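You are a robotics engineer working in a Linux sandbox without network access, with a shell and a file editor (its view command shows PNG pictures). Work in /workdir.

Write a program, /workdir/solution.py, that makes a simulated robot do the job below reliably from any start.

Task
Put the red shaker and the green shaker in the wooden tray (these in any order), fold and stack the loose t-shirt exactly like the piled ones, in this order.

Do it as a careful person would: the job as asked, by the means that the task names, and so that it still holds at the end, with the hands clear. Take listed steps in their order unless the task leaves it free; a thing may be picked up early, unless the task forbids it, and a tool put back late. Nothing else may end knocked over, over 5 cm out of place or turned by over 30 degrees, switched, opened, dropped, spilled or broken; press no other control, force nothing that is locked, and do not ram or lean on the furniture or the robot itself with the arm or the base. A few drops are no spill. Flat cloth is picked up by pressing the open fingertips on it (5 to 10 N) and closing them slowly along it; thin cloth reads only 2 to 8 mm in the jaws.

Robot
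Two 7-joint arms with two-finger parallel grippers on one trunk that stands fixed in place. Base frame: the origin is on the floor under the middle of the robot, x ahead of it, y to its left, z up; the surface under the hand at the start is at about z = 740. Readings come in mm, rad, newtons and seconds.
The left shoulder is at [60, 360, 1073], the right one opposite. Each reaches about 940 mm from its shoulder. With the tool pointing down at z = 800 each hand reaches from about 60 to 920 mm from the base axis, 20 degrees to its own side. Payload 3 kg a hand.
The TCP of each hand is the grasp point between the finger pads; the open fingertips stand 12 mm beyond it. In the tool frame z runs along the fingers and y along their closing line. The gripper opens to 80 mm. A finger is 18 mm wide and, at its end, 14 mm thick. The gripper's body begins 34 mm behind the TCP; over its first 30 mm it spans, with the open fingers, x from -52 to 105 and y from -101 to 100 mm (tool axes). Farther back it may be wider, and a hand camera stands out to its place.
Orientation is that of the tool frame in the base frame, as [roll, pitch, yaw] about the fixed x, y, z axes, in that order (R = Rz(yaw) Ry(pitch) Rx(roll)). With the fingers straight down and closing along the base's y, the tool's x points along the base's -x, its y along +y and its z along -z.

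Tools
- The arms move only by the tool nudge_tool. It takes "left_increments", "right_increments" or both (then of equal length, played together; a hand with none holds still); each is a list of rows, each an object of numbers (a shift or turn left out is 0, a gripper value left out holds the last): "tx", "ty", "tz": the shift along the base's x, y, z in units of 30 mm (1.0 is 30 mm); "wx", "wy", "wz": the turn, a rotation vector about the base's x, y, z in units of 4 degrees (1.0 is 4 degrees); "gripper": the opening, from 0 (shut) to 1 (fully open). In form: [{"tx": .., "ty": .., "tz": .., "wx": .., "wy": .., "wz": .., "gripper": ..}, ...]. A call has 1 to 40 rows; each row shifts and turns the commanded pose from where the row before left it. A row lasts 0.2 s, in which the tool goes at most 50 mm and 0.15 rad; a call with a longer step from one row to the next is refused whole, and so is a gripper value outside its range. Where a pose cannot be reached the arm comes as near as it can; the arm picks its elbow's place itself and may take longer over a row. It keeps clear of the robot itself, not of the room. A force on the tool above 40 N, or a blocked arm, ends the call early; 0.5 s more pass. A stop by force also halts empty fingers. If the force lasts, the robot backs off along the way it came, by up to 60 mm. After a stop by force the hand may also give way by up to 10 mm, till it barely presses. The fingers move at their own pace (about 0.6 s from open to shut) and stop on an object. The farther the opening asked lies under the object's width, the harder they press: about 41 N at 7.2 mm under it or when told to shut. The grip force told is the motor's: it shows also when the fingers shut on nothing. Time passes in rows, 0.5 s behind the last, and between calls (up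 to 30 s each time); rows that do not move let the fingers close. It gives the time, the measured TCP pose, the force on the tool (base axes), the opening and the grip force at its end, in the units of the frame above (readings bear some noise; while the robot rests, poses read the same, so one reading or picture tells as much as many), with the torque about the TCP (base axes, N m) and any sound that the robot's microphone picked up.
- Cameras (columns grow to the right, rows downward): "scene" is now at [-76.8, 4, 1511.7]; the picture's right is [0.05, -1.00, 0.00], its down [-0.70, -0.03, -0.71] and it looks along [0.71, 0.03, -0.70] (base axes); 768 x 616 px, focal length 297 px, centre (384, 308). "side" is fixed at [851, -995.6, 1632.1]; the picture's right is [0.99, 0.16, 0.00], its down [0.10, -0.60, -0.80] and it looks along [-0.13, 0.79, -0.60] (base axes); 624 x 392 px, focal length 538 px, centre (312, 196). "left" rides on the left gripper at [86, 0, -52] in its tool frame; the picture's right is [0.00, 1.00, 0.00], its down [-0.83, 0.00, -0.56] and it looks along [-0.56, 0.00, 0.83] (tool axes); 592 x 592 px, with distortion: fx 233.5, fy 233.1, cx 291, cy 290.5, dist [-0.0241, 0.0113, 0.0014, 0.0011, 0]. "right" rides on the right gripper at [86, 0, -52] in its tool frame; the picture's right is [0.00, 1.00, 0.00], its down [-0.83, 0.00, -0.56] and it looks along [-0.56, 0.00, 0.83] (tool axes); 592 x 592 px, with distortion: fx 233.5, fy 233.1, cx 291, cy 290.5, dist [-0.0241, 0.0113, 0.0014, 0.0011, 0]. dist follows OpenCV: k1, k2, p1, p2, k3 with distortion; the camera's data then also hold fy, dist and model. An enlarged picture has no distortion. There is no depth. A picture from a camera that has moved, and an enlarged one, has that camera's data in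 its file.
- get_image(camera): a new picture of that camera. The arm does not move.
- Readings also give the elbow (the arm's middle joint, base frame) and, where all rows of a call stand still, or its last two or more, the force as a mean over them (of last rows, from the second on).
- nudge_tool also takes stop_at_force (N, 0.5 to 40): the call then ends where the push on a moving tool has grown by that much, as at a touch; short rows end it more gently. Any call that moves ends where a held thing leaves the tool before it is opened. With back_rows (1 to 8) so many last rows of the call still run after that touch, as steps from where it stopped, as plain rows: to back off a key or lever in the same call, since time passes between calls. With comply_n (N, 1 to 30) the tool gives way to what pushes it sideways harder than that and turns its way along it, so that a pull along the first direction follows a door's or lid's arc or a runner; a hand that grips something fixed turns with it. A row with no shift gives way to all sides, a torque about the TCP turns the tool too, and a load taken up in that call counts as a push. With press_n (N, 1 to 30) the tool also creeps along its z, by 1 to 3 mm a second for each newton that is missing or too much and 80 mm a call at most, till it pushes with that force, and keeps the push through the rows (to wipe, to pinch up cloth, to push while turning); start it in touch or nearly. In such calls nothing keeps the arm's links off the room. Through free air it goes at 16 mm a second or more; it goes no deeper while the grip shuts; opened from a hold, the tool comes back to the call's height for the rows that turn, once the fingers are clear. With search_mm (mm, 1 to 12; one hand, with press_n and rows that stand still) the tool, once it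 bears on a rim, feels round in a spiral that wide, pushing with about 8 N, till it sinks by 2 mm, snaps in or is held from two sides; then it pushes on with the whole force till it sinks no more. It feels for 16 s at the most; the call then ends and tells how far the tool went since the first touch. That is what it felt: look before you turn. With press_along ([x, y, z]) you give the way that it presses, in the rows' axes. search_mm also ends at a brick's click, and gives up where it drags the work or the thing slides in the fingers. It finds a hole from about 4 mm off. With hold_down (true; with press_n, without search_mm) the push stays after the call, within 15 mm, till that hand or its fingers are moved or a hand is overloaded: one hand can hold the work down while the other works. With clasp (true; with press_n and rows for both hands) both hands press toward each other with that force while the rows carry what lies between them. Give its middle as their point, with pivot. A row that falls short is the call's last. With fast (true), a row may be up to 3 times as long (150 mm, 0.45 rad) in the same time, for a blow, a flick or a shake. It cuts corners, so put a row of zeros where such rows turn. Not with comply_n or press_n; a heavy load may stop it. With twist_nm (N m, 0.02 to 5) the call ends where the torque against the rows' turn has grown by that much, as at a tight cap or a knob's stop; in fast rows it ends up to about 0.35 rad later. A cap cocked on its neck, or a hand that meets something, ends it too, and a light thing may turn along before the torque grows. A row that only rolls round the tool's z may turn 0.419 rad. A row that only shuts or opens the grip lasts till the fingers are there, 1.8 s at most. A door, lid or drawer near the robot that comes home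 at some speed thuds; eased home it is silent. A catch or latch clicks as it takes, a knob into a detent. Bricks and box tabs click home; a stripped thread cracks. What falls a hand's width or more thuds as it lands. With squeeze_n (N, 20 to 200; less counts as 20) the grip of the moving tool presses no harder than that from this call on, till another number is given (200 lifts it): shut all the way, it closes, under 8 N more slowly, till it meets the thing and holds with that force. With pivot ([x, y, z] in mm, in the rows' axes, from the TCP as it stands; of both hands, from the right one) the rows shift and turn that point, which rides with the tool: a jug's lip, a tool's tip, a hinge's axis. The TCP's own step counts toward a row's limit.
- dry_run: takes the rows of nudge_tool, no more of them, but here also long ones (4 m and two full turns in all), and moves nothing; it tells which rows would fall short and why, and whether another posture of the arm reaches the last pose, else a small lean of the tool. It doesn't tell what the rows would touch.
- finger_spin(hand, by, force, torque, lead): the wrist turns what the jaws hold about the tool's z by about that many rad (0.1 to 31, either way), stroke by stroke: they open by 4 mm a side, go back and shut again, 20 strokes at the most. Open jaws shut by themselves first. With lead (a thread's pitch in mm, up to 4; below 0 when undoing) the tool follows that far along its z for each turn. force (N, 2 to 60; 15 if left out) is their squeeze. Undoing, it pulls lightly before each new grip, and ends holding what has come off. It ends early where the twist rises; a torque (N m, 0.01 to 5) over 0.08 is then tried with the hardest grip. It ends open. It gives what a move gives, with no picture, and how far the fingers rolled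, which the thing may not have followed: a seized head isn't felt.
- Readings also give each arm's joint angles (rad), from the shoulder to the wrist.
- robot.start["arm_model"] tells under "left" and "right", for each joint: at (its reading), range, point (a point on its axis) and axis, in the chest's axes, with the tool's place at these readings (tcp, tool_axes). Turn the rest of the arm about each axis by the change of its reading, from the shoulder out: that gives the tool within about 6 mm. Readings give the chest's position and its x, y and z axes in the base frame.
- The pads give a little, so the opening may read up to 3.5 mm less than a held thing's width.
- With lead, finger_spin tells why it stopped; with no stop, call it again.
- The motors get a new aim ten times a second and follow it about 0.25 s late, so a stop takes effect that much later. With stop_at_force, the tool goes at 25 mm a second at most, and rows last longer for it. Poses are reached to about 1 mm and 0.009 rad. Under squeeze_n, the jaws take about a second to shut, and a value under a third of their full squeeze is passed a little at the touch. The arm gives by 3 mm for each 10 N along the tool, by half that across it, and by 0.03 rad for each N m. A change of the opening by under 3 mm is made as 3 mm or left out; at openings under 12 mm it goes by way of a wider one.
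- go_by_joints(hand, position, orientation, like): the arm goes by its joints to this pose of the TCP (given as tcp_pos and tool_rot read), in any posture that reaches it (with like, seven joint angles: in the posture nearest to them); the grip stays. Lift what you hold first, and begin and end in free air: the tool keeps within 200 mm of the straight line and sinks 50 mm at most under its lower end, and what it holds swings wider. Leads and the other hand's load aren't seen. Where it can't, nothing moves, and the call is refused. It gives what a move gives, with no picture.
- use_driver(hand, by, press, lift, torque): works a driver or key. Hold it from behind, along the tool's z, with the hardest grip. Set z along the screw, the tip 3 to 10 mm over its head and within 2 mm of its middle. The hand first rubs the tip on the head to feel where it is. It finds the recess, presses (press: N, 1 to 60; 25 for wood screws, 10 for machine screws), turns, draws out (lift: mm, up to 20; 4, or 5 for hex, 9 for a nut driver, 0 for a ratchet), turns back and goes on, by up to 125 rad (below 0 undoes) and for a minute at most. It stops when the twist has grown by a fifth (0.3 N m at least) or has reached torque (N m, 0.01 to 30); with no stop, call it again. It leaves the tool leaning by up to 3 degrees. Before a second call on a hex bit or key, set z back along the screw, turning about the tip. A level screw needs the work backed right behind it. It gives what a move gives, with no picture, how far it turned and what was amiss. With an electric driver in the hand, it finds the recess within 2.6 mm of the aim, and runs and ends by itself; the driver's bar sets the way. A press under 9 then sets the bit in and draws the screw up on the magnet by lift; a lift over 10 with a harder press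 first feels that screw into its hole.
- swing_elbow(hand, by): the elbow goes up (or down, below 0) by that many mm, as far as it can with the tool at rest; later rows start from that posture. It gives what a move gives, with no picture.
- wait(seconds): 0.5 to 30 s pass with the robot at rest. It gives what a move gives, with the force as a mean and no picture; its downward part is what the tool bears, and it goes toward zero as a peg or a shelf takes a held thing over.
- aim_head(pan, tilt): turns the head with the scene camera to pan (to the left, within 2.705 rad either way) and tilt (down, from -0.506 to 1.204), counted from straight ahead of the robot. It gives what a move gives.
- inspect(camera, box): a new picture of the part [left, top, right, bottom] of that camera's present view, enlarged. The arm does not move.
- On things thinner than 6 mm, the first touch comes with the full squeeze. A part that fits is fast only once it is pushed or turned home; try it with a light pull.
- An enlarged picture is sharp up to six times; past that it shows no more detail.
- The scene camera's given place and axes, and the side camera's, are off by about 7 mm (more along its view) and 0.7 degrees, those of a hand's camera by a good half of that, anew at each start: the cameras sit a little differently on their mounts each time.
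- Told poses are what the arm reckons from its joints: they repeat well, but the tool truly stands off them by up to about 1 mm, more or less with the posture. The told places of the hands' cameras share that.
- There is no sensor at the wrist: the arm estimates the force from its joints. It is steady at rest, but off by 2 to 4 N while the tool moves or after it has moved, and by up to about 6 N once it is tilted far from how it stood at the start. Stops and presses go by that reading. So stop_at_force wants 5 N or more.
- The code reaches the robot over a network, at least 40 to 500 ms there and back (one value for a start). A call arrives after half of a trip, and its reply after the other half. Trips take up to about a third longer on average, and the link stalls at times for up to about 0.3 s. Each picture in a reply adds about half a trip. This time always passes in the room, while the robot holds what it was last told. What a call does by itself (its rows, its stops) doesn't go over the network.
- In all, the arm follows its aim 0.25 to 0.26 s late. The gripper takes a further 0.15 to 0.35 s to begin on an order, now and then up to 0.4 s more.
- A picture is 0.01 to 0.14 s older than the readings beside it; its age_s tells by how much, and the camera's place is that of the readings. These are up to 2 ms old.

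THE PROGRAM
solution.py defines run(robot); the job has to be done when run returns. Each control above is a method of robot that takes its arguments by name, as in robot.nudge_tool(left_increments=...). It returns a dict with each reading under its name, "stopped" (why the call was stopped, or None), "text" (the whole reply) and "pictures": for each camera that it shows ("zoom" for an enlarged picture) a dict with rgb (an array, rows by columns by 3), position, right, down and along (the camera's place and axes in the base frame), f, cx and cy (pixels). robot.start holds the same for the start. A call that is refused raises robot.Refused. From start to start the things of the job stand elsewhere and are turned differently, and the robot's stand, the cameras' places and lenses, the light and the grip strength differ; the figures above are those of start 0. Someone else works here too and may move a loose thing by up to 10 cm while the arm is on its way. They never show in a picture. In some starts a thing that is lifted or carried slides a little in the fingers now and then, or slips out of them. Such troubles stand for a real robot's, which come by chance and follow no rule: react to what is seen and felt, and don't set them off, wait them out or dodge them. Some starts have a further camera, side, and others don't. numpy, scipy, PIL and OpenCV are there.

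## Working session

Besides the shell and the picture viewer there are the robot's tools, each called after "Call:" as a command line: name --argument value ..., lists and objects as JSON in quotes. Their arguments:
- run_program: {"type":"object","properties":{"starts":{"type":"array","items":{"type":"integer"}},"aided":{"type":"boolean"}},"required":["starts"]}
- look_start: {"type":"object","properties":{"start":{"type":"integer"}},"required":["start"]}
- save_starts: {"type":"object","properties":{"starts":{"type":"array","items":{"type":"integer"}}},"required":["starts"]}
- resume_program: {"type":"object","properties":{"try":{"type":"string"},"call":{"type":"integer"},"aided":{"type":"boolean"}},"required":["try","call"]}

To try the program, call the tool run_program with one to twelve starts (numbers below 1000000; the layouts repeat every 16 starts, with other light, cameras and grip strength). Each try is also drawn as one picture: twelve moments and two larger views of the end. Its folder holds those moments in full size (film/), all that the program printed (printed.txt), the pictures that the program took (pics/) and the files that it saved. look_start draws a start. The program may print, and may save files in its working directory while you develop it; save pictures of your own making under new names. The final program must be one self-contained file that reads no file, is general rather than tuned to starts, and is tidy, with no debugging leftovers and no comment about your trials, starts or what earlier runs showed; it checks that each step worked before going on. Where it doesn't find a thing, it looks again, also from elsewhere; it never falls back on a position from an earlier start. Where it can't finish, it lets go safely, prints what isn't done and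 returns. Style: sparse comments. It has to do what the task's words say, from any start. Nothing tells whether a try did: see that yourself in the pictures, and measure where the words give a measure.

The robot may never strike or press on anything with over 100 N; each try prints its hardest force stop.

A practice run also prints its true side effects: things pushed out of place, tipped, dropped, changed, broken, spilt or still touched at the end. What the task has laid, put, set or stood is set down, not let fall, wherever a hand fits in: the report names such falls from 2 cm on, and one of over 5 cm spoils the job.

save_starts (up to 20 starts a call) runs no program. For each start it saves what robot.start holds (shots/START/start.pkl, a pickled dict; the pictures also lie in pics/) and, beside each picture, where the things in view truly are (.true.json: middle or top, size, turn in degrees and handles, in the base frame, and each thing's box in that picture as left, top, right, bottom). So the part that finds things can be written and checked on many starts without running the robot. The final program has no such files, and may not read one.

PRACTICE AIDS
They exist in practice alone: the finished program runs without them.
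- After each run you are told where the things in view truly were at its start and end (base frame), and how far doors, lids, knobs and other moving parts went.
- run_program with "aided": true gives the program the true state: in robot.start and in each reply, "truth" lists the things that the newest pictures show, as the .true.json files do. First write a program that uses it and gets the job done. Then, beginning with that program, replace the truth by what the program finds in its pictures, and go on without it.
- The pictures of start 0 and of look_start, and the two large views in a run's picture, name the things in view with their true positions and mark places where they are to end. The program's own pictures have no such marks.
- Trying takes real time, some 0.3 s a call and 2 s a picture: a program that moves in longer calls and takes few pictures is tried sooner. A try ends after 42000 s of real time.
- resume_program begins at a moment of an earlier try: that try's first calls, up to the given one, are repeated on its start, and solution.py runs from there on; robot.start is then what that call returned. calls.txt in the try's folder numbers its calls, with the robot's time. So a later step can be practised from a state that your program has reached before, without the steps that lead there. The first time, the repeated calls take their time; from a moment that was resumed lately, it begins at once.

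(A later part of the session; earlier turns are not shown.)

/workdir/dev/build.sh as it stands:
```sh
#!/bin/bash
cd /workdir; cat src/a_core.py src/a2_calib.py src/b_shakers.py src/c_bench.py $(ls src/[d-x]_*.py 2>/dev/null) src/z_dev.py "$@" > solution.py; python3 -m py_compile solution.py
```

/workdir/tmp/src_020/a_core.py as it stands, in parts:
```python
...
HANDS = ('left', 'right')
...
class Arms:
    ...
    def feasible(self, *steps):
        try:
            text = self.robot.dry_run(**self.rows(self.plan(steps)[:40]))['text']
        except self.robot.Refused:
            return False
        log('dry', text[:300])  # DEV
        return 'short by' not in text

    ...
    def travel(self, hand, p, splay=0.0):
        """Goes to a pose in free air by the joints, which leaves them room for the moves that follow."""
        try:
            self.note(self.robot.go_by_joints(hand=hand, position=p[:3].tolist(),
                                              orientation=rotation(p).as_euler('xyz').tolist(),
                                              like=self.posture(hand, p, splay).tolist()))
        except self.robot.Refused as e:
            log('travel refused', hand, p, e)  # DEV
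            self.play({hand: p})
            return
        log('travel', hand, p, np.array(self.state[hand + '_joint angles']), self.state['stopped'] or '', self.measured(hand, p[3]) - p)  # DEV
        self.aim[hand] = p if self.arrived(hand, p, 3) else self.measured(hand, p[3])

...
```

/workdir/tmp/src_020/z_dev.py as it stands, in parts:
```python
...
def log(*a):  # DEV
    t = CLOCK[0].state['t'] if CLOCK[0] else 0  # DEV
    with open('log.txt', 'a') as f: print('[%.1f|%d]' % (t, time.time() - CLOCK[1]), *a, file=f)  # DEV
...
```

```bash
cd /workdir; cat src/e_cloth.py src/g_job.py src/z_dev.py
```

```text
# ---------------------------------------------------------------- handling cloth

NORTH = math.pi / 2
NO_LEAN = np.zeros(2)
BARE_WITHIN = 0.9


def lean_apart(a, b):
    """How far hands at two places have to lean away from each other."""
    return np.interp(math.dist(a[:2], b[:2]), [190, 280], [0.35, 0.0])


class Cloth:
    """Looks at the shirt, pinches it, carries it and lets it go. A point is x, y and a height above the table."""

    def __init__(self, bench, tray):
        self.bench, self.arms, self.tray = bench, bench.arms, tray
        self.line, self.twist = NORTH, {'left': -math.pi, 'right': 0.0}
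        self.pile = self.find_pile()
        right, self.left = self.measure_room()
        self.grid = Grid((bench.front + 2, right - 150), (bench.back + 20, self.left + 40), 2.0)

    def from_above(self, xy):
        """A picture from a hand's camera straight above a place."""
        arms = self.arms
        hand = min(HANDS, key=lambda h: np.linalg.norm(xy - arms.shoulder[h][:2]))
        outward = arms.bearing(hand, xy)
        p = pose(xy, self.bench.table + 380, outward - SIDE[hand] * 3.0, 0.45 * heading(outward))
        p[:3] -= rotation(p).apply(HAND_CAMERA)
        arms.travel(hand, p)
        arms.play({'grip': {hand: FULL_OPENING}})
        picture = arms.picture(hand)
        arms.travel(hand, self.bench.parked(hand), splay=0.35)
        return picture

    def find_pile(self):
        xy = self.bench.pile_seen
        for aside in ((-70, 200), (-70, -170), (-170, 40), (30, 150)):
            pile = self.measure_pile(xy, (aside, (0, 0)))
            if pile and (np.abs(pile.half - PILE_HALF) < 15).all():
                return pile
            seen, _ = self.bench.garments(self.bench.overview())
            xy = (seen or pile).centre if seen or pile else xy
        raise Trouble('the pile was not found')

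    def measure_pile(self, xy, views):
        """The pile near a place, from pictures taken at these offsets; None if it or its print does not show."""
        self.bench.park()
        blobs = [self.patch_at(self.from_above(xy + aside), xy) for aside in views]
        return Pile(blobs, self.bench.table) if all(b and len(printed_pixels(b)) > 30 for b in blobs) else None

    def patch_at(self, picture, xy):
        blobs = [b for b in picture.blobs(picture.colour('yellow'), self.bench.table + 35, 100)
                 if b.area > 18000 and np.linalg.norm(b.centre - xy) < 140]
        return min(blobs, key=lambda b: np.linalg.norm(b.centre - xy), default=None)

    def measure_room(self):
        """From where to where along y the table is free beside the pile."""
        bench = self.bench
        bench.park()
        picture = bench.overview(left=720)
        bench.map_table(picture)
        grid = bench.grid
        cloth = ndimage.binary_dilation(grid.sample(picture, picture.colour('yellow'), bench.table) > 0.5, iterations=15)
        x, y = grid.xy[:, 0, 0], grid.xy[0, :, 1]
        taken = (~(bench.bare | cloth))[(x > bench.front + 40) & (x < bench.front + 320)].mean(0) > 0.1
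        right = self.pile.outline()[:, 1].max()
        return right, y[taken & (y > right + 600)].min(initial=right + 750)

    def shadow(self, picture, thing, height, level):
        box = [(a, b, z) for a, b in (thing.half + 16) * [[1, 1], [1, -1], [-1, 1], [-1, -1]] for z in (0, height)]
        seen = picture.onto_level(placed(box, thing.centre, thing.angle, self.bench.table), level)
        return self.grid.fill(cv2.convexHull(seen.astype(np.float32))[:, 0])

    def head_picture(self):
        corners = [[*self.grid.xy[i, j], self.bench.table] for i in (0, -1) for j in (0, -1)]
        corners += [[*xy, self.bench.table] for xy in self.pile.centre + 190 * COMPASS]
        return self.arms.picture('scene', self.bench.head_view.box_round(corners))

    def covered(self, picture, level):
        mask = self.grid.sample(picture, picture.colour('yellow') | picture.colour('red'), level) > 0.5
        mask &= ~self.shadow(picture, self.pile, self.pile.height + 5, level)
        mask &= ~self.shadow(picture, self.tray, TRAY_HEIGHT + 15, level)
        return tidied(mask)

    def look(self, thickness=6.0, above=None):
        """The loose shirt's silhouette from the head, or from above a place; None if it does not show."""
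        self.bench.park()
        picture, level = self.head_picture() if above is None else self.from_above(above), self.bench.table + thickness / 2
        self.pile.follow(self.patch_at(picture, self.pile.centre))
        printed = self.grid.sample(picture, picture.colour('red'), level) > 0.5
        return silhouette(self.grid, self.covered(picture, level), printed)

    def look_hanging(self):
        """The silhouette in the upright plane through both hands."""
        (x, right), left, top = self.tip('right'), self.tip('left')[1], self.arms.aim['left'][2]
        grid = Grid((self.bench.table + 4, right - 90), (top + 30, left + 70), 2.0)
        corners = [[x, grid.xy[i, j, 1], grid.xy[i, j, 0]] for i in (0, -1) for j in (0, -1)]
        picture = self.arms.picture('scene', self.bench.head_view.box_round(corners)).upright()
        yellow, red = (grid.sample(picture, picture.colour(c), -x) > 0.5 for c in ('yellow', 'red'))
        red &= (grid.xy[..., 0] > top - 190) & (grid.xy[..., 1] > right + 50)
        return silhouette(grid, tidied(yellow | red), red)

    def footprint(self, shape):
        """The silhouette without what only seems covered, behind high folds."""
        bench, arms = self.bench, self.arms
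        yaw = arms.bearing('left', shape.centre) - 0.95 * math.pi
        arms.travel('left', bench.leant('left', pose(shape.centre, bench.table + 300, yaw)))
        arms.play({'grip': {'left': FULL_OPENING}})
        picture = arms.picture('left')
        usable = np.ones(picture.light.shape)
        usable[int(picture.centre[1] + 0.22 * picture.focal[1]):] = 0
        bare = ~self.covered(picture, bench.table + 3) & (self.grid.sample(picture, usable, bench.table + 3) > 0.99)
        return silhouette(self.grid, ndimage.binary_opening(shape.mask & ~bare, iterations=2), np.zeros_like(bare))

    def at(self, hand, point, yaw, lean):
        """The pose with the fingertips at a point."""
        p = pose(point, self.bench.touch[hand] + point[2], yaw, lean)
        along = rotation(p).apply([0, 0, 1])
        p[:3] -= FINGERTIP * (along + [0, 0, 1]) - [0, 0, 6 * math.hypot(*along[:2])]
        return p

    def tip(self, hand):
        p = self.arms.aim[hand]
        return p[:2] + FINGERTIP * rotation(p).apply([0, 0, 1])[:2]

    def span(self):
        return math.dist(self.tip('left'), self.tip('right'))

    def middle(self):
        return (self.tip('left') + self.tip('right')) / 2

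    def hits(self, p):
        hull = p[:3] + rotation(p).apply(HAND_HULL)
        floor = np.full(len(hull), 8.0)
        for thing, height in ((self.pile, self.pile.height + 7), (self.tray, TRAY_HEIGHT + 20)):
            floor[(np.abs(relative(hull, thing.centre, thing.angle)) < thing.half + 12).all(1)] = height
            if (np.abs(relative(p, thing.centre, thing.angle)) < thing.half + 28).all() and p[2] < self.bench.table + height:
                return True
        floor[hull[:, 1] > self.left] = 130
        floor[hull[:, 0] > self.bench.back] = 170
        return bool((hull[:, 2] < self.bench.table + floor).any())

    def carrying(self, hand, point, yaw, lean=NO_LEAN):
        """The pose for holding cloth at a point, leant outward as far as the reach asks and the room allows."""
        outward, p = heading(self.arms.bearing(hand, point)), self.at(hand, point, yaw, lean)
        for more in np.arange(0.05, 0.9, 0.05):
            further = self.at(hand, point, yaw, lean + more * outward)
            if self.arms.slack(hand, p) >= 12 or self.hits(further) or np.linalg.norm(further[4:]) > 0.95:
                break
            p = further
        return p

    def touching(self, hand, xy, yaw, least=None, turns=(0.0, 0.2, -0.2, 0.4, -0.4), height=0.0):
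        """A pose with both fingertips down, leant by at least so much towards the yaw; None if there is none."""
        outward = heading(self.arms.bearing(hand, xy))
        options = [(abs(turn) + 0.7 * abs(lean - (least or 0.0)) + 3 * askew, turn, lean, askew)
                   for turn in turns for lean in np.arange(-0.6, 0.61, 0.05) for askew in (0.0, 0.08)
                   if least is None or lean > least - 0.03]
        for _, turn, lean, askew in sorted(options):
            across = leftward(heading(yaw + turn))
            p = self.at(hand, [*xy, height], yaw + turn,
                        lean * heading(yaw + turn) + askew * np.sign(across @ outward) * across)
            if self.arms.slack(hand, p) >= 8 and not self.hits(p):
                return p
        return None

    def pair_poses(self, sites):
        """Poses for pinching at two places, with the fingers closing across the line between them."""
        line = NORTH + wrap(angle_of(sites['left'] - sites['right']) - NORTH)
        apart = lean_apart(*sites.values())
        turns = (0.0, 0.12, -0.12) if apart > 0.33 else (0.0, 0.2, -0.2, 0.4, -0.4, 0.7, -0.7)
        poses = {h: self.touching(h, sites[h], line - math.pi * (h == 'left'), apart or None, turns) for h in HANDS}
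        return poses if -0.3 < line < 3.3 and all(p is not None for p in poses.values()) else None

    def pinch(self, poses, openings, thickness=None, least=0.0, press=7, strokes=1):
        """Pinches the cloth, and again more widely where less than the least thickness is caught.
        Gives the openings that took it, or None."""
        arms = self.arms
        crowded = len(poses) == 2 and math.dist(poses['left'][:2], poses['right'][:2]) < 400
        for h, p in poses.items():
            arms.travel(h, shifted(p, (0, 110 * SIDE[h] * crowded), 160))
        way = [{**{h: shifted(p, z=90) for h, p in poses.items()}, 'grip': openings}]
        hands = poses
        for retries in (2, 1, 0):
            if not (self.lower(hands, way, thickness) and self.close(hands, openings, press, strokes)):
                return None
            hands = {h: p for h, p in poses.items() if arms.opening(h) < least}
            if not (hands and retries and self.holds(poses)):
                break
            openings = {h: min(opening + 12 * (h in hands), FULL_OPENING) for h, opening in openings.items()}
            way = [{'grip': dict.fromkeys(hands, 22)}, {h: shifted(p, z=38) for h, p in hands.items()},
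                   {'grip': {h: openings[h] for h in hands}}]
        return openings if self.holds(poses) else None

    def lower(self, poses, way, thickness):
        def above(height):
            return {h: shifted(p, z=height) for h, p in poses.items()}

        if thickness is None:
            stopped = self.arms.play(*way, above(35))
            self.arms.play(above(-4), stop_at_force=6)
        else:
            stopped = self.arms.play(*way, above(thickness + 25), {**above(thickness + 1), 'speed': 60})
        log('down', hs(self.arms, *poses))  # DEV
        off = [self.arms.measured(h, 0.0) - p for h, p in poses.items()]
        return not stopped and all(np.linalg.norm(d[:2]) < 7 and (thickness is None or d[2] < thickness + 12) for d in off)

    def close(self, poses, openings, press, strokes):
        """Presses on the cloth and shuts the fingers. On the bare table they would jam, so there they rise first."""
        arms = self.arms
        if arms.play({**{h: arms.aim[h] for h in poses}, 'rows': 6}, press_n=press):
            return False
        log('pressed', {h: round(arms.aim[h][2] - p[2], 1) for h, p in poses.items()}, hs(arms, *poses))  # DEV
        bare = [h for h, p in poses.items() if arms.aim[h][2] - p[2] < BARE_WITHIN]
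        if bare:
            arms.play({h: shifted(arms.aim[h], z=4.5) for h in bare}, {'rows': 1}, {'grip': dict.fromkeys(bare, 0)},
                      {'rows': 1}, squeeze_n=60)
        hands = [h for h in poses if h not in bare]
        steps = [{'grip': {h: max(13.0, openings[h] * (1 - k / strokes)) for h in hands}} for k in range(1, strokes)]
        last = [{'grip': dict.fromkeys(hands, 0)}, {'rows': 1}]
        stopped = hands and arms.play({h: arms.aim[h] for h in hands}, *steps, *last, press_n=press,
                                      squeeze_n=200 if steps else 60)
        if stopped and 'force' not in stopped:
            stopped = arms.play(*last, press_n=press)
        log('shut', bare, hs(arms, *poses))  # DEV
        return not stopped

    def holds(self, hands=HANDS):
        return all(self.arms.shut[h] and 0.15 < self.arms.opening(h) < 25 for h in hands)

    def join(self):
        """From here on the hands turn with the line between them."""
        self.line = NORTH + wrap(angle_of(self.tip('left') - self.tip('right')) - NORTH)
        self.twist = {h: self.arms.aim[h][3] - self.line for h in HANDS}

    def both(self, points, line, tilt=NO_LEAN, **more):
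        """The step that takes both hands to these points."""
        apart = lean_apart(*points.values()) * heading(line)
        return {**{h: self.carrying(h, points[h], line + self.twist[h], tilt - SIDE[h] * apart) for h in HANDS}, **more}

    def level(self, middle, line, span, height, **more):
        return self.both({h: [*(middle + SIDE[h] * span / 2 * heading(line)), height] for h in HANDS}, line, **more)

    def reaches(self, step):
        return all(self.arms.slack(h, step[h]) >= 6 for h in HANDS if h in step)

    def carry(self, *steps, hands=HANDS, **options):
        """Gives whether the steps were played to their end with the cloth still held."""
        return not self.arms.play(*steps, **options) and self.holds(hands)

    def let_go(self, sweep=(0.0, 0.0), opening=30, hands=HANDS):
        """Opens the fingers and wipes the pinched pleat over in that direction."""
        arms, sweep = self.arms, np.asarray(sweep)
        arms.play({'grip': dict.fromkeys(hands, opening)}, {'rows': 1},
                  {**{h: shifted(arms.aim[h], sweep, 2) for h in hands}, 'speed': 80},
                  {**{h: shifted(arms.aim[h], 1.3 * sweep, 70) for h in hands}, 'speed': 180}, squeeze_n=200)


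# ---------------------------------------------------------------- the job

def run(robot):
    bench = Bench(robot)
    shakers, shirt = ShakerStep(bench), None
    outside, stacked = ['red', 'green'], False
    try:
        bench.survey()
        outside = shakers.run()
        log('left over', outside)  # DEV
        if not outside:
            shirt = ShirtStep(bench, shakers.tray)
            shirt.run()
            stacked = True
            outside = shakers.run()
    except (Trouble, robot.Refused) as trouble:
        log(traceback.format_exc())  # DEV
        print('Stopped:', trouble)
        if shirt and not stacked:
            shirt.put_down()
        shakers.put_down()
    bench.park()
    for colour in outside:
        print(f'Not done: the {colour} shaker is not seen in the tray.')
    if not stacked:
        print('Not done: the t-shirt is not folded and stacked.')
    if shirt: finale(shirt)  # DEV
np.set_printoptions(precision=2, suppress=True, linewidth=200)  # DEV
LOG = []  # DEV
CLOCK = [None, time.time(), 0]  # DEV
def log(*a):  # DEV
    t = CLOCK[0].state['t'] if CLOCK[0] else 0  # DEV
    with open('log.txt', 'a') as f: print('[%.1f|%d]' % (t, time.time() - CLOCK[1]), *a, file=f)  # DEV
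def keep(arms, data, camera):  # DEV
    CLOCK[2] += 1  # DEV
    name = 'p%02d' % CLOCK[2]  # DEV
    cv2.imwrite(name + '.jpg', data['rgb'][..., ::-1], [cv2.IMWRITE_JPEG_QUALITY, 90])  # DEV
    pickle.dump((data, {k: v for k, v in arms.state.items() if k not in ('pictures', 'text', 'arm_model')}, camera, arms.mounts.get(camera)), open(name + '.pkl', 'wb'))  # DEV
    log(name, camera, truth_shirt(arms))  # DEV
def truth_shirt(arms):  # DEV
    for t in arms.state.get('truth') or []:  # DEV
        if t['name'] == 'yellow t-shirt': return {k: (np.array(v).astype(int).tolist() if k != 'lies_open' else v) for k, v in t.items() if k in ('own_corners', 'neck', 'lies_open', 'top_z')}  # DEV
def hs(arms, *hands):  # DEV
    return ' '.join('%s%s o%.1f f%.0f F%s' % (h[0], np.round(arms.state[h + '_tcp_pos']), arms.opening(h), arms.state[h + '_finger_force'], arms.force(h)) for h in hands)  # DEV
def snap(b, side=False):  # DEV
    a = b.arms  # DEV
    a.picture('scene', b.head_view.box_round([[*(b.middle + [dx, dy]), b.table + dz] for dx in (-230, 250) for dy in (-380, 400) for dz in (0, 330)]))  # DEV
    if side and 'side' in a.robot.start['pictures']: a.picture('side')  # DEV
def show(fit, name):  # DEV
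    pickle.dump((name, fit.place(fit.points), fit.matched, fit.shape.points, fit.score), open('p%02d.fit' % CLOCK[2], 'wb'))  # DEV
    log('fit', name, 'score %.0f' % fit.score, 'origin', fit.origin, 'angle %.0f' % math.degrees(fit.angle), 'matched %.2f' % fit.matched.mean(), 'area %.0f' % (fit.shape.area / 1000))  # DEV
def top_view(step, xy):  # DEV
    step.cloth.from_above(xy)  # DEV
def zoom(b, camera, xy, r=170, z=(0, 60)):  # DEV
    pts = [[*(np.array(xy) + r * d), b.table + h] for d in COMPASS for h in z]  # DEV
    if camera == 'scene': return b.arms.picture('scene', b.head_view.box_round(pts))  # DEV
    if 'side' not in b.arms.robot.start['pictures']: return  # DEV
    if not hasattr(b, 'side_view'): b.side_view = b.arms.picture('side')  # DEV
    b.arms.picture('side', b.side_view.box_round(pts))  # DEV
def state(step, tag):  # DEV
    b, cloth, pile = step.bench, step.cloth, step.pile  # DEV
    zoom(b, 'side' if 'side' in b.arms.robot.start['pictures'] else 'scene', pile.centre + [60, 0], 200, (0, 280))  # DEV
    for t in b.arms.state.get('truth') or []:  # DEV
        if t['name'] == 'yellow t-shirt':  # DEV
            m, z = (cloth.middle(), b.arms.aim['left'][2] - 12) if tag[:4] == 'hang' else (pile.centre, 782)  # DEV
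            f = lambda w: np.append(relative(w, m, pile.angle), w[2] - z).round().astype(int).tolist()  # DEV
            log('STATE p%d' % CLOCK[2], tag, 'ABCDN', [f(w) for w in t['own_corners'] + [t['neck']]], 'corners', [f(w) for w in t['corners']], [round(b.arms.opening(h), 1) for h in HANDS])  # DEV
def finale(step):  # DEV
    b = step.bench; c = step.cloth.pile.centre  # DEV
    b.overview()  # DEV
    if step.pushed: top_view(step, c); zoom(b, 'scene', c); zoom(b, 'side', c)  # DEV
    log('end', [{k: v for k, v in t.items() if k in ('name', 'centre', 'corners', 'top_z', 'size', 'yaw')} for t in b.arms.state.get('truth') or [] if 'shirt' in t['name']])  # DEV
```

```bash
cd /workdir; cat src/f_shirt.py
```

```text
# ---------------------------------------------------------------- the shirt

HANG = 520.0
HOLD_SPAN = 383.0
SMALL_BITE, HEM_BITE, STRIP_BITE = 26.0, 44.0, 54.0
FOLD_TAKES = 15.0


class ShirtStep:
    """Spreads the shirt, lays it face up on both its sides with the collar to the right, and folds it onto the pile.
    Along the shirt, the left hand holds the hem and the right hand the shoulder."""

    def __init__(self, bench, tray):
        self.bench, self.arms, self.cloth = bench, bench.arms, Cloth(bench, tray)
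        self.pile = self.cloth.pile
        self.length = 2 * self.pile.half[0] + COLLAR_RISE + FOLD_TAKES
        # Hem and shoulders unroll a little on the way to the pile, so they are folded in further.
        self.widths = {'left': 2 * self.pile.half[1] - 13, 'right': 2 * self.pile.half[1] - 14}
        self.expected, self.pushed, self.leeway, self.liked = None, 0.0, 0.0, np.array([-45.0, 0.0])
        log('pile', self.pile.centre, self.pile.angle, self.pile.half, self.pile.height, 'room', self.right(), self.cloth.left, 'mark', self.pile.mark)  # DEV

    def right(self):
        return self.pile.outline()[:, 1].max()

    def run(self):
        tried = []
        for _ in range(30):
            shape = self.find()
            sides, opened = self.study(shape)
            if opened and tried.count('side') < 3 and (poses := self.side_hold(sides[0])):
                tried.append('side')
                if self.lay_from_side(poses) and self.stack():
                    return self.push_back()
            elif tried.count('hem') < 2 and 'side' not in tried and (poses := self.hem_hold(sides)):
                tried.append('hem')
                self.lay_from_hem(poses)
            elif tried in ([], ['sleeves']) and (poses := self.sleeve_hold(sides)):
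                tried.append('sleeves')
                self.lay_out(poses, dict.fromkeys(HANDS, 38), 460)
            else:
                tried = []
                self.spread(*self.first_hold(shape, sides))
            self.put_down()
        raise Trouble('the t-shirt could not be folded neatly')

    def study(self, shape):
        """What shows of both sides, and whether the shirt lies open with the collar to the right."""
        fit = self.expected and shape.area > 85000 and fit_pattern(shape, self.expected)
        opened, self.expected = bool(fit) and fit.score > 400, None
        if not opened:
            fit = fit_pattern(shape)
            opened = fit.score > 1150 and abs(wrap(fit.angle + NORTH)) < 0.4
        show(fit, 'opened' if opened else 'any')  # DEV
        return [Side(fit, k, opened) for k in (1, -1) if fit.score > 400], opened

    def find(self):
        cloth = self.cloth
        for _ in range(3):
            shape = cloth.look() or cloth.look(above=self.free_middle())
            if shape:
                return shape
            self.take_off_pile()
            self.put_down()
        raise Trouble('the loose t-shirt was not found')

    def free_middle(self):
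        return np.array([max(self.bench.front + 180, 520), (self.right() + self.cloth.left) / 2 - 40])

    def put_down(self):
        """Lowers what a hand may still hold onto the free table and opens."""
        cloth, arms = self.cloth, self.arms
        holding = [h for h in HANDS if cloth.holds([h])]
        high = max((arms.aim[h][2] - self.bench.table for h in holding), default=0)
        if high > 55:
            rest = {h: self.bench.parked(h) for h in HANDS if h not in holding}
            arms.play({h: shifted(p, z=max(0.0, self.bench.table + 280 - p[2])) for h, p in arms.aim.items()})
            for height in (max(high, 280), 45):
                arms.play({**rest, **{h: cloth.carrying(h, [*(self.free_middle() + [0, 150 * SIDE[h] * (not rest)]), height],
                                                        -SIDE[h] * NORTH) for h in holding}})
        low = [h for h in HANDS if arms.shut[h] or arms.aim[h][2] < self.bench.table + 60]
        if low:
            cloth.let_go(opening=60, hands=low)

    def first_hold(self, shape, sides):
        """Where the left hand takes the shirt. Best is a corner of the hem, as the opposite sleeve then
        hangs lowest; else an end that stands out, each time rather on another side."""
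        places = [(s.hem.place((20, s.k * 133)), s.hem.angle + math.pi) for s in sides if s.hem]
        known = len(places)
        if not places:
            shape = self.cloth.footprint(shape) or shape
        self.liked = leftward(self.liked)
        tips = sorted(shape.tips(), key=lambda t: -self.liked @ unit(t[0] - shape.centre) - math.dist(t[0], shape.centre))
        log('tips', [t[0].round() for t in tips], 'known', [p[0].round() for p in places])  # DEV
        places += [(xy - 22 * way, angle_of(way)) for xy, way in tips] + [(shape.centre, math.pi)]
        for k, (xy, way) in enumerate(places):
            bearing = self.arms.bearing('left', xy)
            p = self.cloth.touching('left', xy, bearing - math.pi * (math.cos(way - bearing) > 0), turns=(0.0, 0.2, 0.4))
            if p is not None:
                return p, 34 if k < known else 50
        raise Trouble('the t-shirt is out of reach')

    def spread(self, first, bite):
        """Hangs the shirt from one hand and trails it across the table. Then lifts it by both ends and lays it out."""
        cloth, arms = self.cloth, self.arms
        if not cloth.pinch({'left': first}, {'left': bite}):
            return
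        x, y = max(self.bench.front + 150, 500), max(self.right() + 85, -300)
        end = np.array([x, min(y + HANG, cloth.left - 115)])
        if not cloth.carry({'left': shifted(arms.aim['left'], z=50), 'speed': 130},
                           {'left': cloth.carrying('left', [x, y, HANG], -NORTH)}, {'rows': 2},
                           {'left': cloth.carrying('left', [*end, 24], -NORTH), 'speed': 200}, hands=['left']):
            return
        cloth.let_go(opening=40, hands=['left'])
        trail = cloth.look(12)
        tips = sorted(trail.tips() if trail else [], key=lambda t: -math.dist(t[0], end))
        log('ends', end, [t[0].round() for t in tips])  # DEV
        options = (cloth.pair_poses({'left': end, 'right': xy - 14 * way}) for xy, way in tips[:2] if math.dist(xy, end) > 260)
        if poses := next(filter(None, options), None):
            self.lay_out(poses, {'left': min(bite + 2, 46), 'right': 40}, 490)

    def lay_out(self, poses, bites, longest, height=370, depth=325):
        """Lifts the shirt with both hands, pulls it taut and lays it down away from the robot."""
        cloth, arms, bench = self.cloth, self.arms, self.bench
        if not cloth.pinch(poses, bites, 6):
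            return
        cloth.join()
        end = np.array([max(bench.front + depth, 385 + depth), max(self.right() + 70, -345)])
        while cloth.tray.room(end) > -60:
            end += (0, 10) if end[1] + 630 < cloth.left else (-10, 0)
        end[1] += 235
        begin, middle, span = np.array([max(end[0] - 345, 370), end[1]]), cloth.middle(), cloth.span() - 3
        if not cloth.carry(cloth.level(middle, cloth.line, span, 60, speed=150),
                           cloth.level((middle + begin) / 2, (cloth.line + NORTH) / 2, max(span, 220), 0.7 * height),
                           cloth.level(begin, NORTH, max(span, 220), height)):
            return
        arms.play(cloth.level(begin, NORTH, longest, height), stop_at_force=5)
        log('taut', span, '->', cloth.span(), hs(arms, *HANDS))  # DEV
        span = 0.96 * cloth.span()
        if cloth.holds() and cloth.carry(cloth.level(begin, NORTH, span, height - 60), {'rows': 1},
                                         cloth.level(end, NORTH, span, 18, speed=200)):
            cloth.let_go((10.0, 0.0), 40)

    def either_way(self, sites):
        """Poses at two places, whichever hand reaches which."""
        if len(sites) < 2 or any(xy is None for xy in sites) or math.dist(*sites) < 200:
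            return None
        return self.cloth.pair_poses(dict(zip(HANDS, sites))) or self.cloth.pair_poses(dict(zip(HANDS, sites[::-1])))

    def sleeve_hold(self, sides):
        """Poses at the ends of both sleeves. From there the hem hangs straight."""
        return self.either_way([s.sleeve() for s in sides])

    def hem_hold(self, sides):
        """Poses at both corners of the hem. From there the collar and the shoulders hang straight."""
        return self.either_way([s.hem.site((15, s.k * 133)) for s in sides if s.hem])

    def hem_way(self, line, span, height):
        """The steps of a lay from the hem towards the left. Where it has to lean far, the right hand ends higher."""
        cloth, across = self.cloth, span / 2 * heading(line)
        x = max(self.bench.front + 12, 400) + span / 2
        for low, gap, slope, top in itertools.product((10, 25, 40, 60), (55, 30), (1.09, 1.04), (height, 425)):
            end = np.array([x, min(max(self.right() + gap, -140) + slope * (NECK[0] - 25), cloth.left - 142)])
            run = slope * (top - 10) * heading(line + NORTH)
            steps = [cloth.level(end - run, line, span, top), cloth.level(end - run / 2, line, span, top / 2 + 5, speed=200),
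                     cloth.both({'left': [*(end + across), 10], 'right': [*(end - across), low]}, line, speed=200)]
            if all(map(cloth.reaches, steps)):
                log('hem way', low, gap, slope, top, end - run, end, steps[2]['right'])  # DEV
                return steps
        raise Trouble('there is no room to lay the t-shirt out')

    def lay_from_hem(self, poses, line=0.1, height=460):
        """Lifts the shirt by its hem, turns it and lays it down with the collar to the right."""
        cloth = self.cloth
        if not cloth.pinch(poses, dict.fromkeys(HANDS, 30), 5, least=1.75):
            return
        cloth.join()
        middle, span = cloth.middle(), cloth.span() + 6
        high, *down = self.hem_way(line, span, height)
        begin = (high['left'] + high['right'])[:2] / 2
        above = np.array([begin[0] - 60, middle[1]])
        turn = [cloth.level(v[:2], v[2], span, height) for v in np.linspace([*above, cloth.line], [*begin, line], 4)[:-1]]
        if cloth.carry(cloth.level(middle, cloth.line, span, 50, speed=140), turn[0], {'rows': 4}, *turn[1:], high, {'rows': 3}, *down):
            log('hem down', hs(self.arms, *HANDS))  # DEV
            self.expected = cloth.middle() + 15 * heading(line + NORTH), line - NORTH
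            cloth.let_go(16 * heading(line + NORTH))

    def side_hold(self, side):
        """Poses on the far side's fold line, at the shoulder and at the hem."""
        top, shoulder, hem = side.collar or side.shoulder, self.widths['right'] / 2 - 3, self.widths['left'] / 2 - 10
        return top and side.hem and self.cloth.pair_poses(
            {'right': top.site((shoulder_line(shoulder) - 18, shoulder)), 'left': side.hem.site((15, hem))})

    def lay_from_side(self, poses):
        """Lifts the shirt on a fold line, so that this side hangs behind. If it hangs well, with the print in front,
        folds it on the other side too and gives True; else lays it out, turned over, for the next hold."""
        cloth, arms, bench = self.cloth, self.arms, self.bench
        bites = cloth.pinch(poses, {'right': SMALL_BITE, 'left': HEM_BITE}, 4, least=1.75)
        if not bites:
            return False
        cloth.join()
        middle, span = cloth.middle(), cloth.span() + 2
        y = max(self.right() + max(55, self.push_needed() + 25), -290) + 232
        edge = max(bench.front + 45, 470)
        height = self.widths['right'] / 2 + SLEEVE[1] + 17
        above = np.array([edge + height - self.widths['right'] + 37, y])
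        if not cloth.carry(cloth.level(middle, cloth.line, span, 50, speed=140),
                           cloth.level((middle + above) / 2, (cloth.line + NORTH) / 2, span, 0.75 * height),
                           cloth.level(above, NORTH, span, height), {'rows': 1}):
            return False
        taut = max(span - 2, HOLD_SPAN) + 12
        arms.play(cloth.level(above, NORTH, taut, height, speed=15), {'rows': 2}, stop_at_force=7)
        log('stretched', span - 2, '->', cloth.span(), bites, hs(arms, *HANDS))  # DEV
        span = cloth.span() - 1
        if not cloth.holds():
            return False
        if self.hangs_well(height):
            return self.fold_sides(edge, y, span, bites)
        end = np.array([max(bench.front + 33, 400), y])
        begins = (cloth.level(end + [ahead, 0], NORTH, span, height)
                  for ahead in np.arange(min(height + 30, bench.back - 40 - end[0]), 0, -10))
        begin = next(filter(cloth.reaches, begins), {})
        if cloth.carry(begin, {'rows': 2}, cloth.level(end, NORTH, span, 9, speed=200)):
            cloth.let_go((-22.0, 0.0))
            self.expected = end + [85, span / 2 + 5], -NORTH
        return False

    def hangs_well(self, height):
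        shape = self.cloth.look_hanging()
        if not shape:
            return False
        hem, shoulder = (self.widths[h] / 2 for h in HANDS)
        origin = (self.bench.table + height + 15 - hem, self.cloth.tip('left')[1] + 15)
        fit = Fit(shape, origin, -NORTH, joined(folded_half(hem, shoulder), HALF_PATTERN))
        show(fit, 'hanging')  # DEV
        log('hanging print', len(shape.printed), fit.local(shape.printed.mean(0)) if len(shape.printed) else '', 'holds', fit.local([[self.bench.table + height, self.cloth.tip(h)[1]] for h in HANDS]).round().tolist(), 'beyond %.0f' % fit.beyond.max(), 'low edge', np.array([fit.edge(1, -1, a, a + 50) for a in (10, 90, 170)]))  # DEV
        return (len(shape.printed) > 0 and fit.score > 950
                and abs(fit.local(shape.printed.mean(0))[1]) < 17)

    def fold_sides(self, edge, y, span, bites):
        """Lays the hanging side down towards the robot, then the rest back over it, so that it folds at x = edge."""
        ways = {}
        for hand in HANDS:
            w = self.widths[hand] - (bites[hand] - SMALL_BITE) / 2
            way = ((-0.594 * w - 8, 0.655 * w), (-33, w - 35), (5, w - 35), (0.55 * w, 0.45 * w + 5), (w - 5, 12))
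            ways[hand] = [(edge + x, y + SIDE[hand] * span / 2, z) for x, z in way]
        if not self.cloth.carry(*[self.cloth.both(dict(zip(ways, points)), NORTH, speed=150) for points in zip(*ways.values())]):
            return False
        self.cloth.let_go((22.0, 0.0))
        return True

    def find_strip(self):
        """The shirt with both sides folded in, if it is straight and has the print in its middle."""
        shape = self.cloth.look(16)
        if not shape or not len(shape.printed):
            return None
        half = folded_half(self.widths['left'] / 2 + 3, self.widths['right'] / 2)
        fit = max((Fit(shape, shape.centre - 205 * heading(angle), angle, joined(half, half))
                   for angle in -NORTH + np.linspace(-0.3, 0.3, 7)), key=lambda f: f.score)
        show(fit, 'strip')  # DEV
        log('widths', [(a, np.round(fit.edge(1, -1, a, a + 50)), np.round(fit.edge(1, 1, a, a + 50))) for a in range(10, 350, 55)], 'ends', fit.edge(0, -1, -60, 60), fit.edge(0, 1, -60, 60), 'print', fit.local(shape.printed.mean(0)), 'beyond %.0f' % fit.beyond.max())  # DEV
        centred = abs(fit.local(shape.printed.mean(0))[1] - self.pile.mark[1]) < 25
        return fit if centred and fit.score > 950 and fit.beyond.max() < 28 else None

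    def over_pile(self, drag, span=135.0, bite=STRIP_BITE, shift=0.0):
        """The steps at the beginning and at the end of the lay onto the pile."""
        pile, way, hang = self.pile, heading(self.pile.angle), self.length - bite / 2
        end = pile.centre + shift * leftward(way) - (pile.half[0] + 11.5 - bite / 2) * way
        return (self.cloth.level(end + (hang + drag) * way, pile.angle + NORTH, span, pile.height + hang + 5, speed=150),
                self.cloth.level(end, pile.angle + NORTH, span, pile.height + 25, tilt=0.35 * way, speed=130))

    def push_needed(self):
        """How far the pile has to go to the left for both hands to reach over it."""
        for shift in range(0, 250, 10):
            if all(map(self.cloth.reaches, self.over_pile(30, shift=shift))):
                return shift + 10 if shift else 0
        raise Trouble('the pile is out of reach')

    def push_pile(self, shift, lean):
        """Pushes the lowest shirt sideways with the open fingers, and the pile with it."""
        cloth, arms, pile = self.cloth, self.arms, self.pile
        way = np.sign(shift) * leftward(heading(pile.angle))
        touch = pile.centre - (pile.half[1] + 14) * way
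        before, after = (cloth.at('right', [*(touch + go * way), 9], angle_of(-way), lean * way) for go in (-16, abs(shift)))
        self.bench.park()
        arms.travel('right', shifted(before, z=150))
        stop = arms.play({'right': shifted(before, z=75), 'grip': {'right': FULL_OPENING}}) or arms.play({'right': before}, stop_at_force=8)
        if not stop:
            stop = arms.play({'right': after}, stop_at_force=15)
        log('pushed', shift, stop, arms.aim['right'] - after, hs(arms, 'right'))  # DEV
        was, back = pile.centre, shifted(arms.aim['right'], -16 * way)
        pile.centre = was + max(0.0, (cloth.tip('right') - touch) @ way) * way
        arms.play({'right': back, 'speed': 60}, {'right': shifted(back, -30 * way, 150)})
        pile.follow(cloth.patch_at(cloth.from_above(pile.centre), pile.centre), 0.0, 9.0)
        self.pushed += (pile.centre - was) @ leftward(heading(pile.angle))

    def push_back(self):
        for _ in range(3):
            if self.pushed > 30:
                self.push_pile(-self.pushed, 0.72)
        log('pushed back', self.pushed)  # DEV

    def pinch_strip(self, fit):
        along = NECK[0] - self.length
        edges = {h: fit.edge(1, SIDE[h], along - 30, along + 30) - SIDE[h] * 27 for h in HANDS}
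        sites = {h: fit.place((along, edge)) for h, edge in edges.items()}
        poses = edges['left'] - edges['right'] > 105 and self.cloth.pair_poses(sites)
        return poses and self.cloth.pinch(poses, dict.fromkeys(HANDS, STRIP_BITE), 7, least=4.3, press=9, strokes=8)

    def stack(self):
        """Lifts the strip across its middle and lays it on the pile with the collar's half on top."""
        cloth, arms = self.cloth, self.arms
        fit = bites = None
        for _ in range(5):
            fit = self.find_strip()
            if not fit:
                break
            if _ == 0: top_view(self, fit.shape.centre)  # DEV
            if shift := self.push_needed():
                self.push_pile(shift, 0.45)
            elif bites := self.pinch_strip(fit):
                break
            self.put_down()
        if not bites:
            return False
        cloth.join()
        middle, span, way = cloth.middle(), cloth.span() + 9, heading(fit.angle)
        bite = np.mean(list(bites.values()))
        drag = next((d for d in range(50, 0, -5) if cloth.reaches(self.over_pile(d, span, bite)[0])), 0)
        begin, end = self.over_pile(drag, span, bite)
        # Lifting towards the collar drags the hem's half along, which keeps its flaps shut.
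        peel = [cloth.level(middle + go * way, cloth.line, span, z, speed=speed)
                for go, z, speed in ((0, 40, 100), (50, 140, 150), (130, 205, 150))]
        start = [*(middle + 130 * way), cloth.line]
        goal = [*((begin['left'] + begin['right'])[:2] / 2), self.pile.angle + NORTH]
        turn = [cloth.level(v[:2], v[2], span, self.pile.height + self.length, speed=150) for v in np.linspace(start, goal, 5)[1:-1]]
        log('stacking drag', drag, 'span', span, bites)  # DEV
        if not cloth.carry(*peel, *turn, begin, {'rows': 2}):
            return False
        state(self, 'hang')  # DEV
        if not cloth.carry(end):
            return False
        log('on pile', hs(arms, *HANDS))  # DEV
        cloth.let_go(-24 * heading(self.pile.angle), 34)
        stack = cloth.measure_pile(self.pile.centre, ((-35, 110), (-35, -110)))
        zoom(self.bench, 'scene', self.pile.centre); zoom(self.bench, 'side', self.pile.centre)  # DEV
        if stack and self.is_neat(stack):
            self.pile = cloth.pile = stack
            return True
        self.leeway += 3
        self.take_off_pile()
        return False

    def is_neat(self, stack):
        """Whether the shirt lies on the pile, flat, with the print in its place and nothing standing out.
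        Each side is measured in the picture taken straight above it."""
        pile = self.pile
        mark = relative(placed(stack.mark, stack.centre, stack.angle), pile.centre, pile.angle)
        left, right = (relative(b.picture.on_level(b.pixels, pile.table + pile.height + 15), pile.centre, pile.angle)
                       for b in stack.blobs)
        sides = np.array([left[:, 1].max(), -right[:, 1].min()]) - pile.half[1]
        ends = np.array([left[:, 0].max() - COLLAR_RISE, -left[:, 0].min()]) - pile.half[0]
        log('stack', relative(stack.centre, pile.centre, pile.angle), '%.2f' % (stack.angle - pile.angle), 'height', stack.height - pile.height, 'mark', mark - pile.mark, 'sides', sides, 'ends', ends)  # DEV
        return (10 < stack.height - pile.height < 40 + self.leeway and math.dist(mark, pile.mark) < 25 + self.leeway
                and np.abs([*sides, *ends]).max() < 21 + self.leeway and sides.sum() < 26 + self.leeway)

    def take_off_pile(self):
        cloth, pile = self.cloth, self.pile
        xy = pile.centre + 40 * heading(pile.angle)
        p = cloth.touching('right', xy, pile.angle + NORTH, height=pile.height + 8)
        if p is not None and cloth.pinch({'right': p}, {'right': 50}):
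            cloth.carry({'right': cloth.carrying('right', [*xy, 470], p[3]), 'speed': 150}, hands=['right'])
```

```bash
cd /workdir; python - <<'E'
import re
p='src/f_shirt.py'; s=open(p).read()
s=s.replace("self.widths['right'] / 2 - 3, self.widths['left'] / 2 - 10","self.widths['right'] / 2 - 4, self.widths['left'] / 2 - 10")
open(p,'w').write(s)
p='src/a_core.py'; s=open(p).read()
s=s.replace("""        except self.robot.Refused as e:
            log('travel refused', hand, p, e)  # DEV
""","""        except self.robot.Refused:
            log('travel refused', hand, p)  # DEV
""")
open(p,'w').write(s)
p='src/c_bench.py'; s=open(p).read()
s=s.replace("""        for hand in HANDS:
            for xy in (bench.middle if near is None else near,""","""        for hand in filter(self.holding, HANDS):
            for xy in (bench.middle if near is None else near,""")
open(p,'w').write(s)
E
dev/build.sh; cat dev/mock.py | head -120; ls runs | tail -8; ls runs/020_start48 | head -20; nproc
```

```text
import sys,pickle,cv2,numpy as np,math,os,warnings; warnings.simplefilter('ignore')
sys.path.insert(0,'/workdir'); sys.path.insert(0,'/workdir/dev')
import solution as S
from truth import layout
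from scipy.spatial.transform import Rotation as R
D='/workdir/tmp/mock'+os.environ.get('M',''); os.makedirs(D,exist_ok=True); os.chdir(D)
OFF=[(0,0),(0,0),(0,100),(-50,-150),(-100,-300),(0,100),(0,100),(0,50),(0,100),(0,0),(0,-100),(0,150),(0,0),(-100,-200),(0,100),(-150,-150)]
class Robot:
    class Refused(Exception): pass
    def __init__(s,k):
        s.start=pickle.load(open('/workdir/shots/%d/start.pkl'%k,'rb')); s.st={a:b for a,b in s.start.items() if a!='pictures'}
        s.T=layout(k); s.off=np.array(OFF[k],float); s.arms=None; s.step=None; s.worst=[]; s.printed=None
        c=np.array(s.T['yellow t-shirt']['centre'][:2]); s.shirt=c+np.array([(86,-103),(0,-115),(-30,-70),(-80,-60),(-106,40),(-50,75),(-30,135),(50,100),(80,50)],float)
        s.lays=0; s.seq=[]; s.edge=k%2; s.stacked=0; t=s.T['pile_top']; s.pile=[np.array(t['centre'][:2]),math.radians(t['yaw']+90)]
    def dry_run(s,**k): return {'text':'ok'}
    def go_by_joints(s,hand,position,orientation,like):
        assert len(like)==7; s.st[hand+'_tcp_pos']=position; s.st[hand+'_tool_rot']=orientation; s.st['t']+=3; s.st[hand+'_joint angles']=like
        s.arms.state.update(s.st); q=s.arms.measured(hand,0.)
        if s.arms.slack(hand,q)<2: s.worst.append(('travel',hand,q.round(2)))
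        return {**s.st,'stopped':None,'text':''}
    def nudge_tool(s,left_increments=None,right_increments=None,**opt):
        n=0; low={}
        for h,rows in (('left',left_increments),('right',right_increments)):
            if rows is None: continue
            n=len(rows); assert 0<n<=40
            p=np.array(s.st[h+'_tcp_pos'],float); r=R.from_euler('xyz',s.st[h+'_tool_rot'])
            for row in rows:
                d=np.array([row.get(k,0) for k in ('tx','ty','tz')])*30; w=np.radians(np.array([row.get(k,0) for k in ('wx','wy','wz')])*4)
                assert np.isfinite(d).all() and np.linalg.norm(d)<=50 and np.linalg.norm(w)<=0.15,(d,w)
                p=p+d; r=R.from_rotvec(w)*r
                if 'gripper' in row:
                    was=s.st[h+'_opening']; s.st[h+'_opening']=row['gripper']*80 or 5.0
                    if was<10 and row['gripper']>0 and h=='right': s.event='open'
                if opt.get('stop_at_force')==6: p[2]=max(p[2],757)
                s.st[h+'_tcp_pos']=p.tolist(); s.st[h+'_tool_rot']=r.as_euler('xyz').tolist()
                if s.arms:
                    s.arms.state.update(s.st); q=s.arms.measured(h,0.); sl=s.arms.slack(h,q)
                    if np.linalg.norm(q[:2]-s.arms.shoulder[h][:2])<290: low[h+' near']=(0,q.round())
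                    if sl<2 and sl<low.get(h,(9,))[0]: low[h]=(round(sl),q.round(2))
                    pushing=sys._getframe(2).f_code.co_name=='push_pile'
                    if pushing and q[2]<775:
                        tip=q[:2]+12*r.apply([0,0,1])[:2]; rel=S.relative(tip,*s.pile); over=90+14-abs(rel[1])
                        if over>0: s.pile[0]=s.pile[0]-np.sign(rel[1])*over*S.leftward(S.heading(s.pile[1]))
                    elif s.step and s.step.cloth.hits(q): low[h+' hits']=(0,q.round(2))
        s.st['t']+=n*0.2+0.7
        if low: S.log('  !!',low); s.worst.append(low)
        return {**s.st,'stopped':None,'text':''}
    def render(s,d):
        p=S.Picture({**d,'rgb':np.zeros(d['shape'],np.uint8)}); im=np.full(d['shape'],(120,80,50),np.uint8)
        def poly(pts,col,z=None):
            pts=np.asarray(pts,float)
            if z is not None: pts=np.column_stack([pts,np.full(len(pts),z)])
            cv2.fillPoly(im,[p.project(pts).round().astype(np.int32)],col)
        g=np.array([(x,y) for x,y in [(450,y) for y in range(-370,591,40)]+[(1100,y) for y in range(591,-371,-40)]],float)
        poly(g+s.off,(150,150,150),740)
        c,a=s.pile
        top=770+25*s.stacked
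        box=S.placed([(x*98,y*90,z) for x in(-1,1) for y in(-1,1) for z in (745,top)],c,a)
        cv2.fillPoly(im,[cv2.convexHull(p.project(box).round().astype(np.int32))],(230,190,70))
        poly(S.placed([(-75,-32),(-75,32),(-43,32),(-43,-32)],c,a),(220,60,50),top+4)
        st=s.step
        if s.stacked: return im
        if st:
            cl=st.cloth; L,Rr=(cl.tip(h) for h in S.HANDS); hold=[cl.holds([h]) for h in S.HANDS]
            if all(hold):
                z=s.arms.aim['left'][2]-12; P=S.placed(S.joined(S.folded_half(90,80),S.HALF_PATTERN),np.array([z-75,L[1]+15]),-math.pi/2); poly([[Rr[0],q[1],q[0]] for q in P],(230,190,70))
                if 1: poly([[Rr[0],L[1]-245+dy,z-dz] for dy,dz in((-16,50),(16,50),(16,114),(-16,114))],(220,60,50))
                return im
        poly(s.shirt,(230,190,70),743)
        if s.printed is not None: poly(s.printed,(220,60,50),748)
        return im
    def pic(s,camera,box=None):
        if camera=='scene':
            d=dict(s.start['pictures']['scene']); d['shape']=(616,768,3)
            if box:
                k=min(768/(box[2]-box[0]),616/(box[3]-box[1])); d['f']*=k; d['cx']=(d['cx']-box[0])*k; d['cy']=(d['cy']-box[1])*k
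        elif camera=='side': d=dict(s.start['pictures']['side']); d['shape']=(392,624,3)
        else:
            d=dict(s.start['pictures'][camera]); r=R.from_euler('xyz',s.st[camera+'_tool_rot']); d['shape']=(592,592,3)
            d.update(position=np.array(s.st[camera+'_tcp_pos'])+r.apply([86,0,-52]),right=r.apply([0,1,0]),down=r.apply([-0.829,0,-0.559]),along=r.apply([-0.559,0,0.829]))
        d['rgb']=s.render(d); s.st['t']+=0.3
        return {**s.st,'pictures':{camera if box is None else 'zoom':d}}
    def get_image(s,camera): return s.pic(camera)
    def inspect(s,camera,box): return s.pic(camera,box)
class FakeTray: room=S.Tray.room
def go(k,variant=None):
    open('log.txt','w').close(); S.CLOCK[2]=0
    r=Robot(k); b=S.Bench(r); r.arms=b.arms
    b.middle=(np.array(r.T['pile_top']['centre'][:2])+r.T['yellow t-shirt']['centre'][:2])/2
    b.pile_seen=np.array(r.T['pile_top']['centre'][:2]); b.head_view=b.arms.picture('scene'); b.front,b.back=450+r.off[0],985+r.off[0]; b.touch=dict.fromkeys(S.HANDS,752.2)
    tray=FakeTray(); tray.centre=np.array(r.T['shaker tray']['top'][:2]); tray.angle=math.radians(r.T['shaker tray']['yaw']); tray.half=np.array([75,55.])
    st=getattr(S,'DevStep',S.ShirtStep)(b,tray); r.step=st; cl=st.cloth
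    old=cl.let_go
    def let_go(*a,**kw):
        L,Rr=(cl.tip(h) for h in S.HANDS); who=sys._getframe(1).f_code.co_name; who=sys._getframe(2).f_code.co_name if who=='lay_out' else who; old(*a,**kw); r.lays+=1; r.seq.append(who)
        r.printed=None
        if who=='spread' and kw.get('hands'):
            r.seq[-1]='trail'
            r.shirt=L+np.array([(25,-10),(80,250),(20,480),(-70,300),(-25,-10)],float)*[1,-1 if L[1]>st.right()+300 else 1]
        elif who=='lay_from_hem':
            a=S.angle_of(L-Rr)-math.pi/2; P=S.PATTERN if r.edge else np.array([p for p in S.PATTERN if abs(p[1])<160]); r.shirt=S.placed(P,(L+Rr)/2-15*S.heading(a),a)
        elif who=='run' or who=='spread' and r.edge:
            r.shirt=S.placed(np.array([(0,155),(240,157),(228,191),(305,254),(330,150),(340,0),(330,-150),(305,-254),(228,-191),(240,-157),(0,-155)],float),(L+Rr)/2-[300,0],0.0)
        elif who=='spread':
            r.shirt=S.placed(np.array([S.HEM,S.ARMPIT,S.CUFF,S.SLEEVE,S.SHOULDER,S.NECK,(420,22),(420,-22),(432,-53),(380,-142),(305,-254),(228,-191),(240,-157),(150,-100)],float)*[1,-1]-[0,-155],L+[10,15],math.radians(-139))
        elif who=='lay_from_side': r.shirt=S.placed(S.joined(S.HALF_PATTERN,S.folded_half(90,80)),np.array([L[0]+75,L[1]+15]),-math.pi/2)
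        elif who=='fold_sides':
            o=np.array([L[0]-76,L[1]+15]); r.shirt=S.placed(S.joined(S.folded_half(93,80),S.folded_half(93,80)),o,-math.pi/2)
            r.printed=S.placed([(245,-32),(245,32),(280,32),(280,-32)],o,-math.pi/2)
        elif who=='stack': r.stacked=1
    cl.let_go=let_go
    try: st.run(); res='ok'
    except S.Trouble as e: res=repr(e)
    L=open('log.txt').read()
    print(k,res,'t %.0f'%r.st['t'],' '.join(w[-6:] for w in r.seq),'pushed %.0f'%st.pushed,[l.split('] ',1)[1][:56] for l in L.split('\n') if 'hem way' in l],r.worst[:4])
    return L
if __name__=='__main__':
    ks=[int(a) for a in sys.argv[1:]]
    for k in ks: L=go(k)
    if len(ks)==1: print('\n'.join(l[:170] for l in L.split('\n')[:200] if not any(w in l for w in (' None','travel','follow','down','shut'))))
019_start52
019_start59
020_start35
020_start38
020_start40
020_start45
020_start46
020_start48
bare.png
calls.txt
film
film.png
log.txt
p01.jpg
p01.pkl
p02.jpg
p02.pkl
p03.jpg
p03.pkl
p04.jpg
p04.pkl
p05.jpg
p05.pkl
p06.jpg
p06.pkl
p07.jpg
p07.pkl
p08.jpg
2
```

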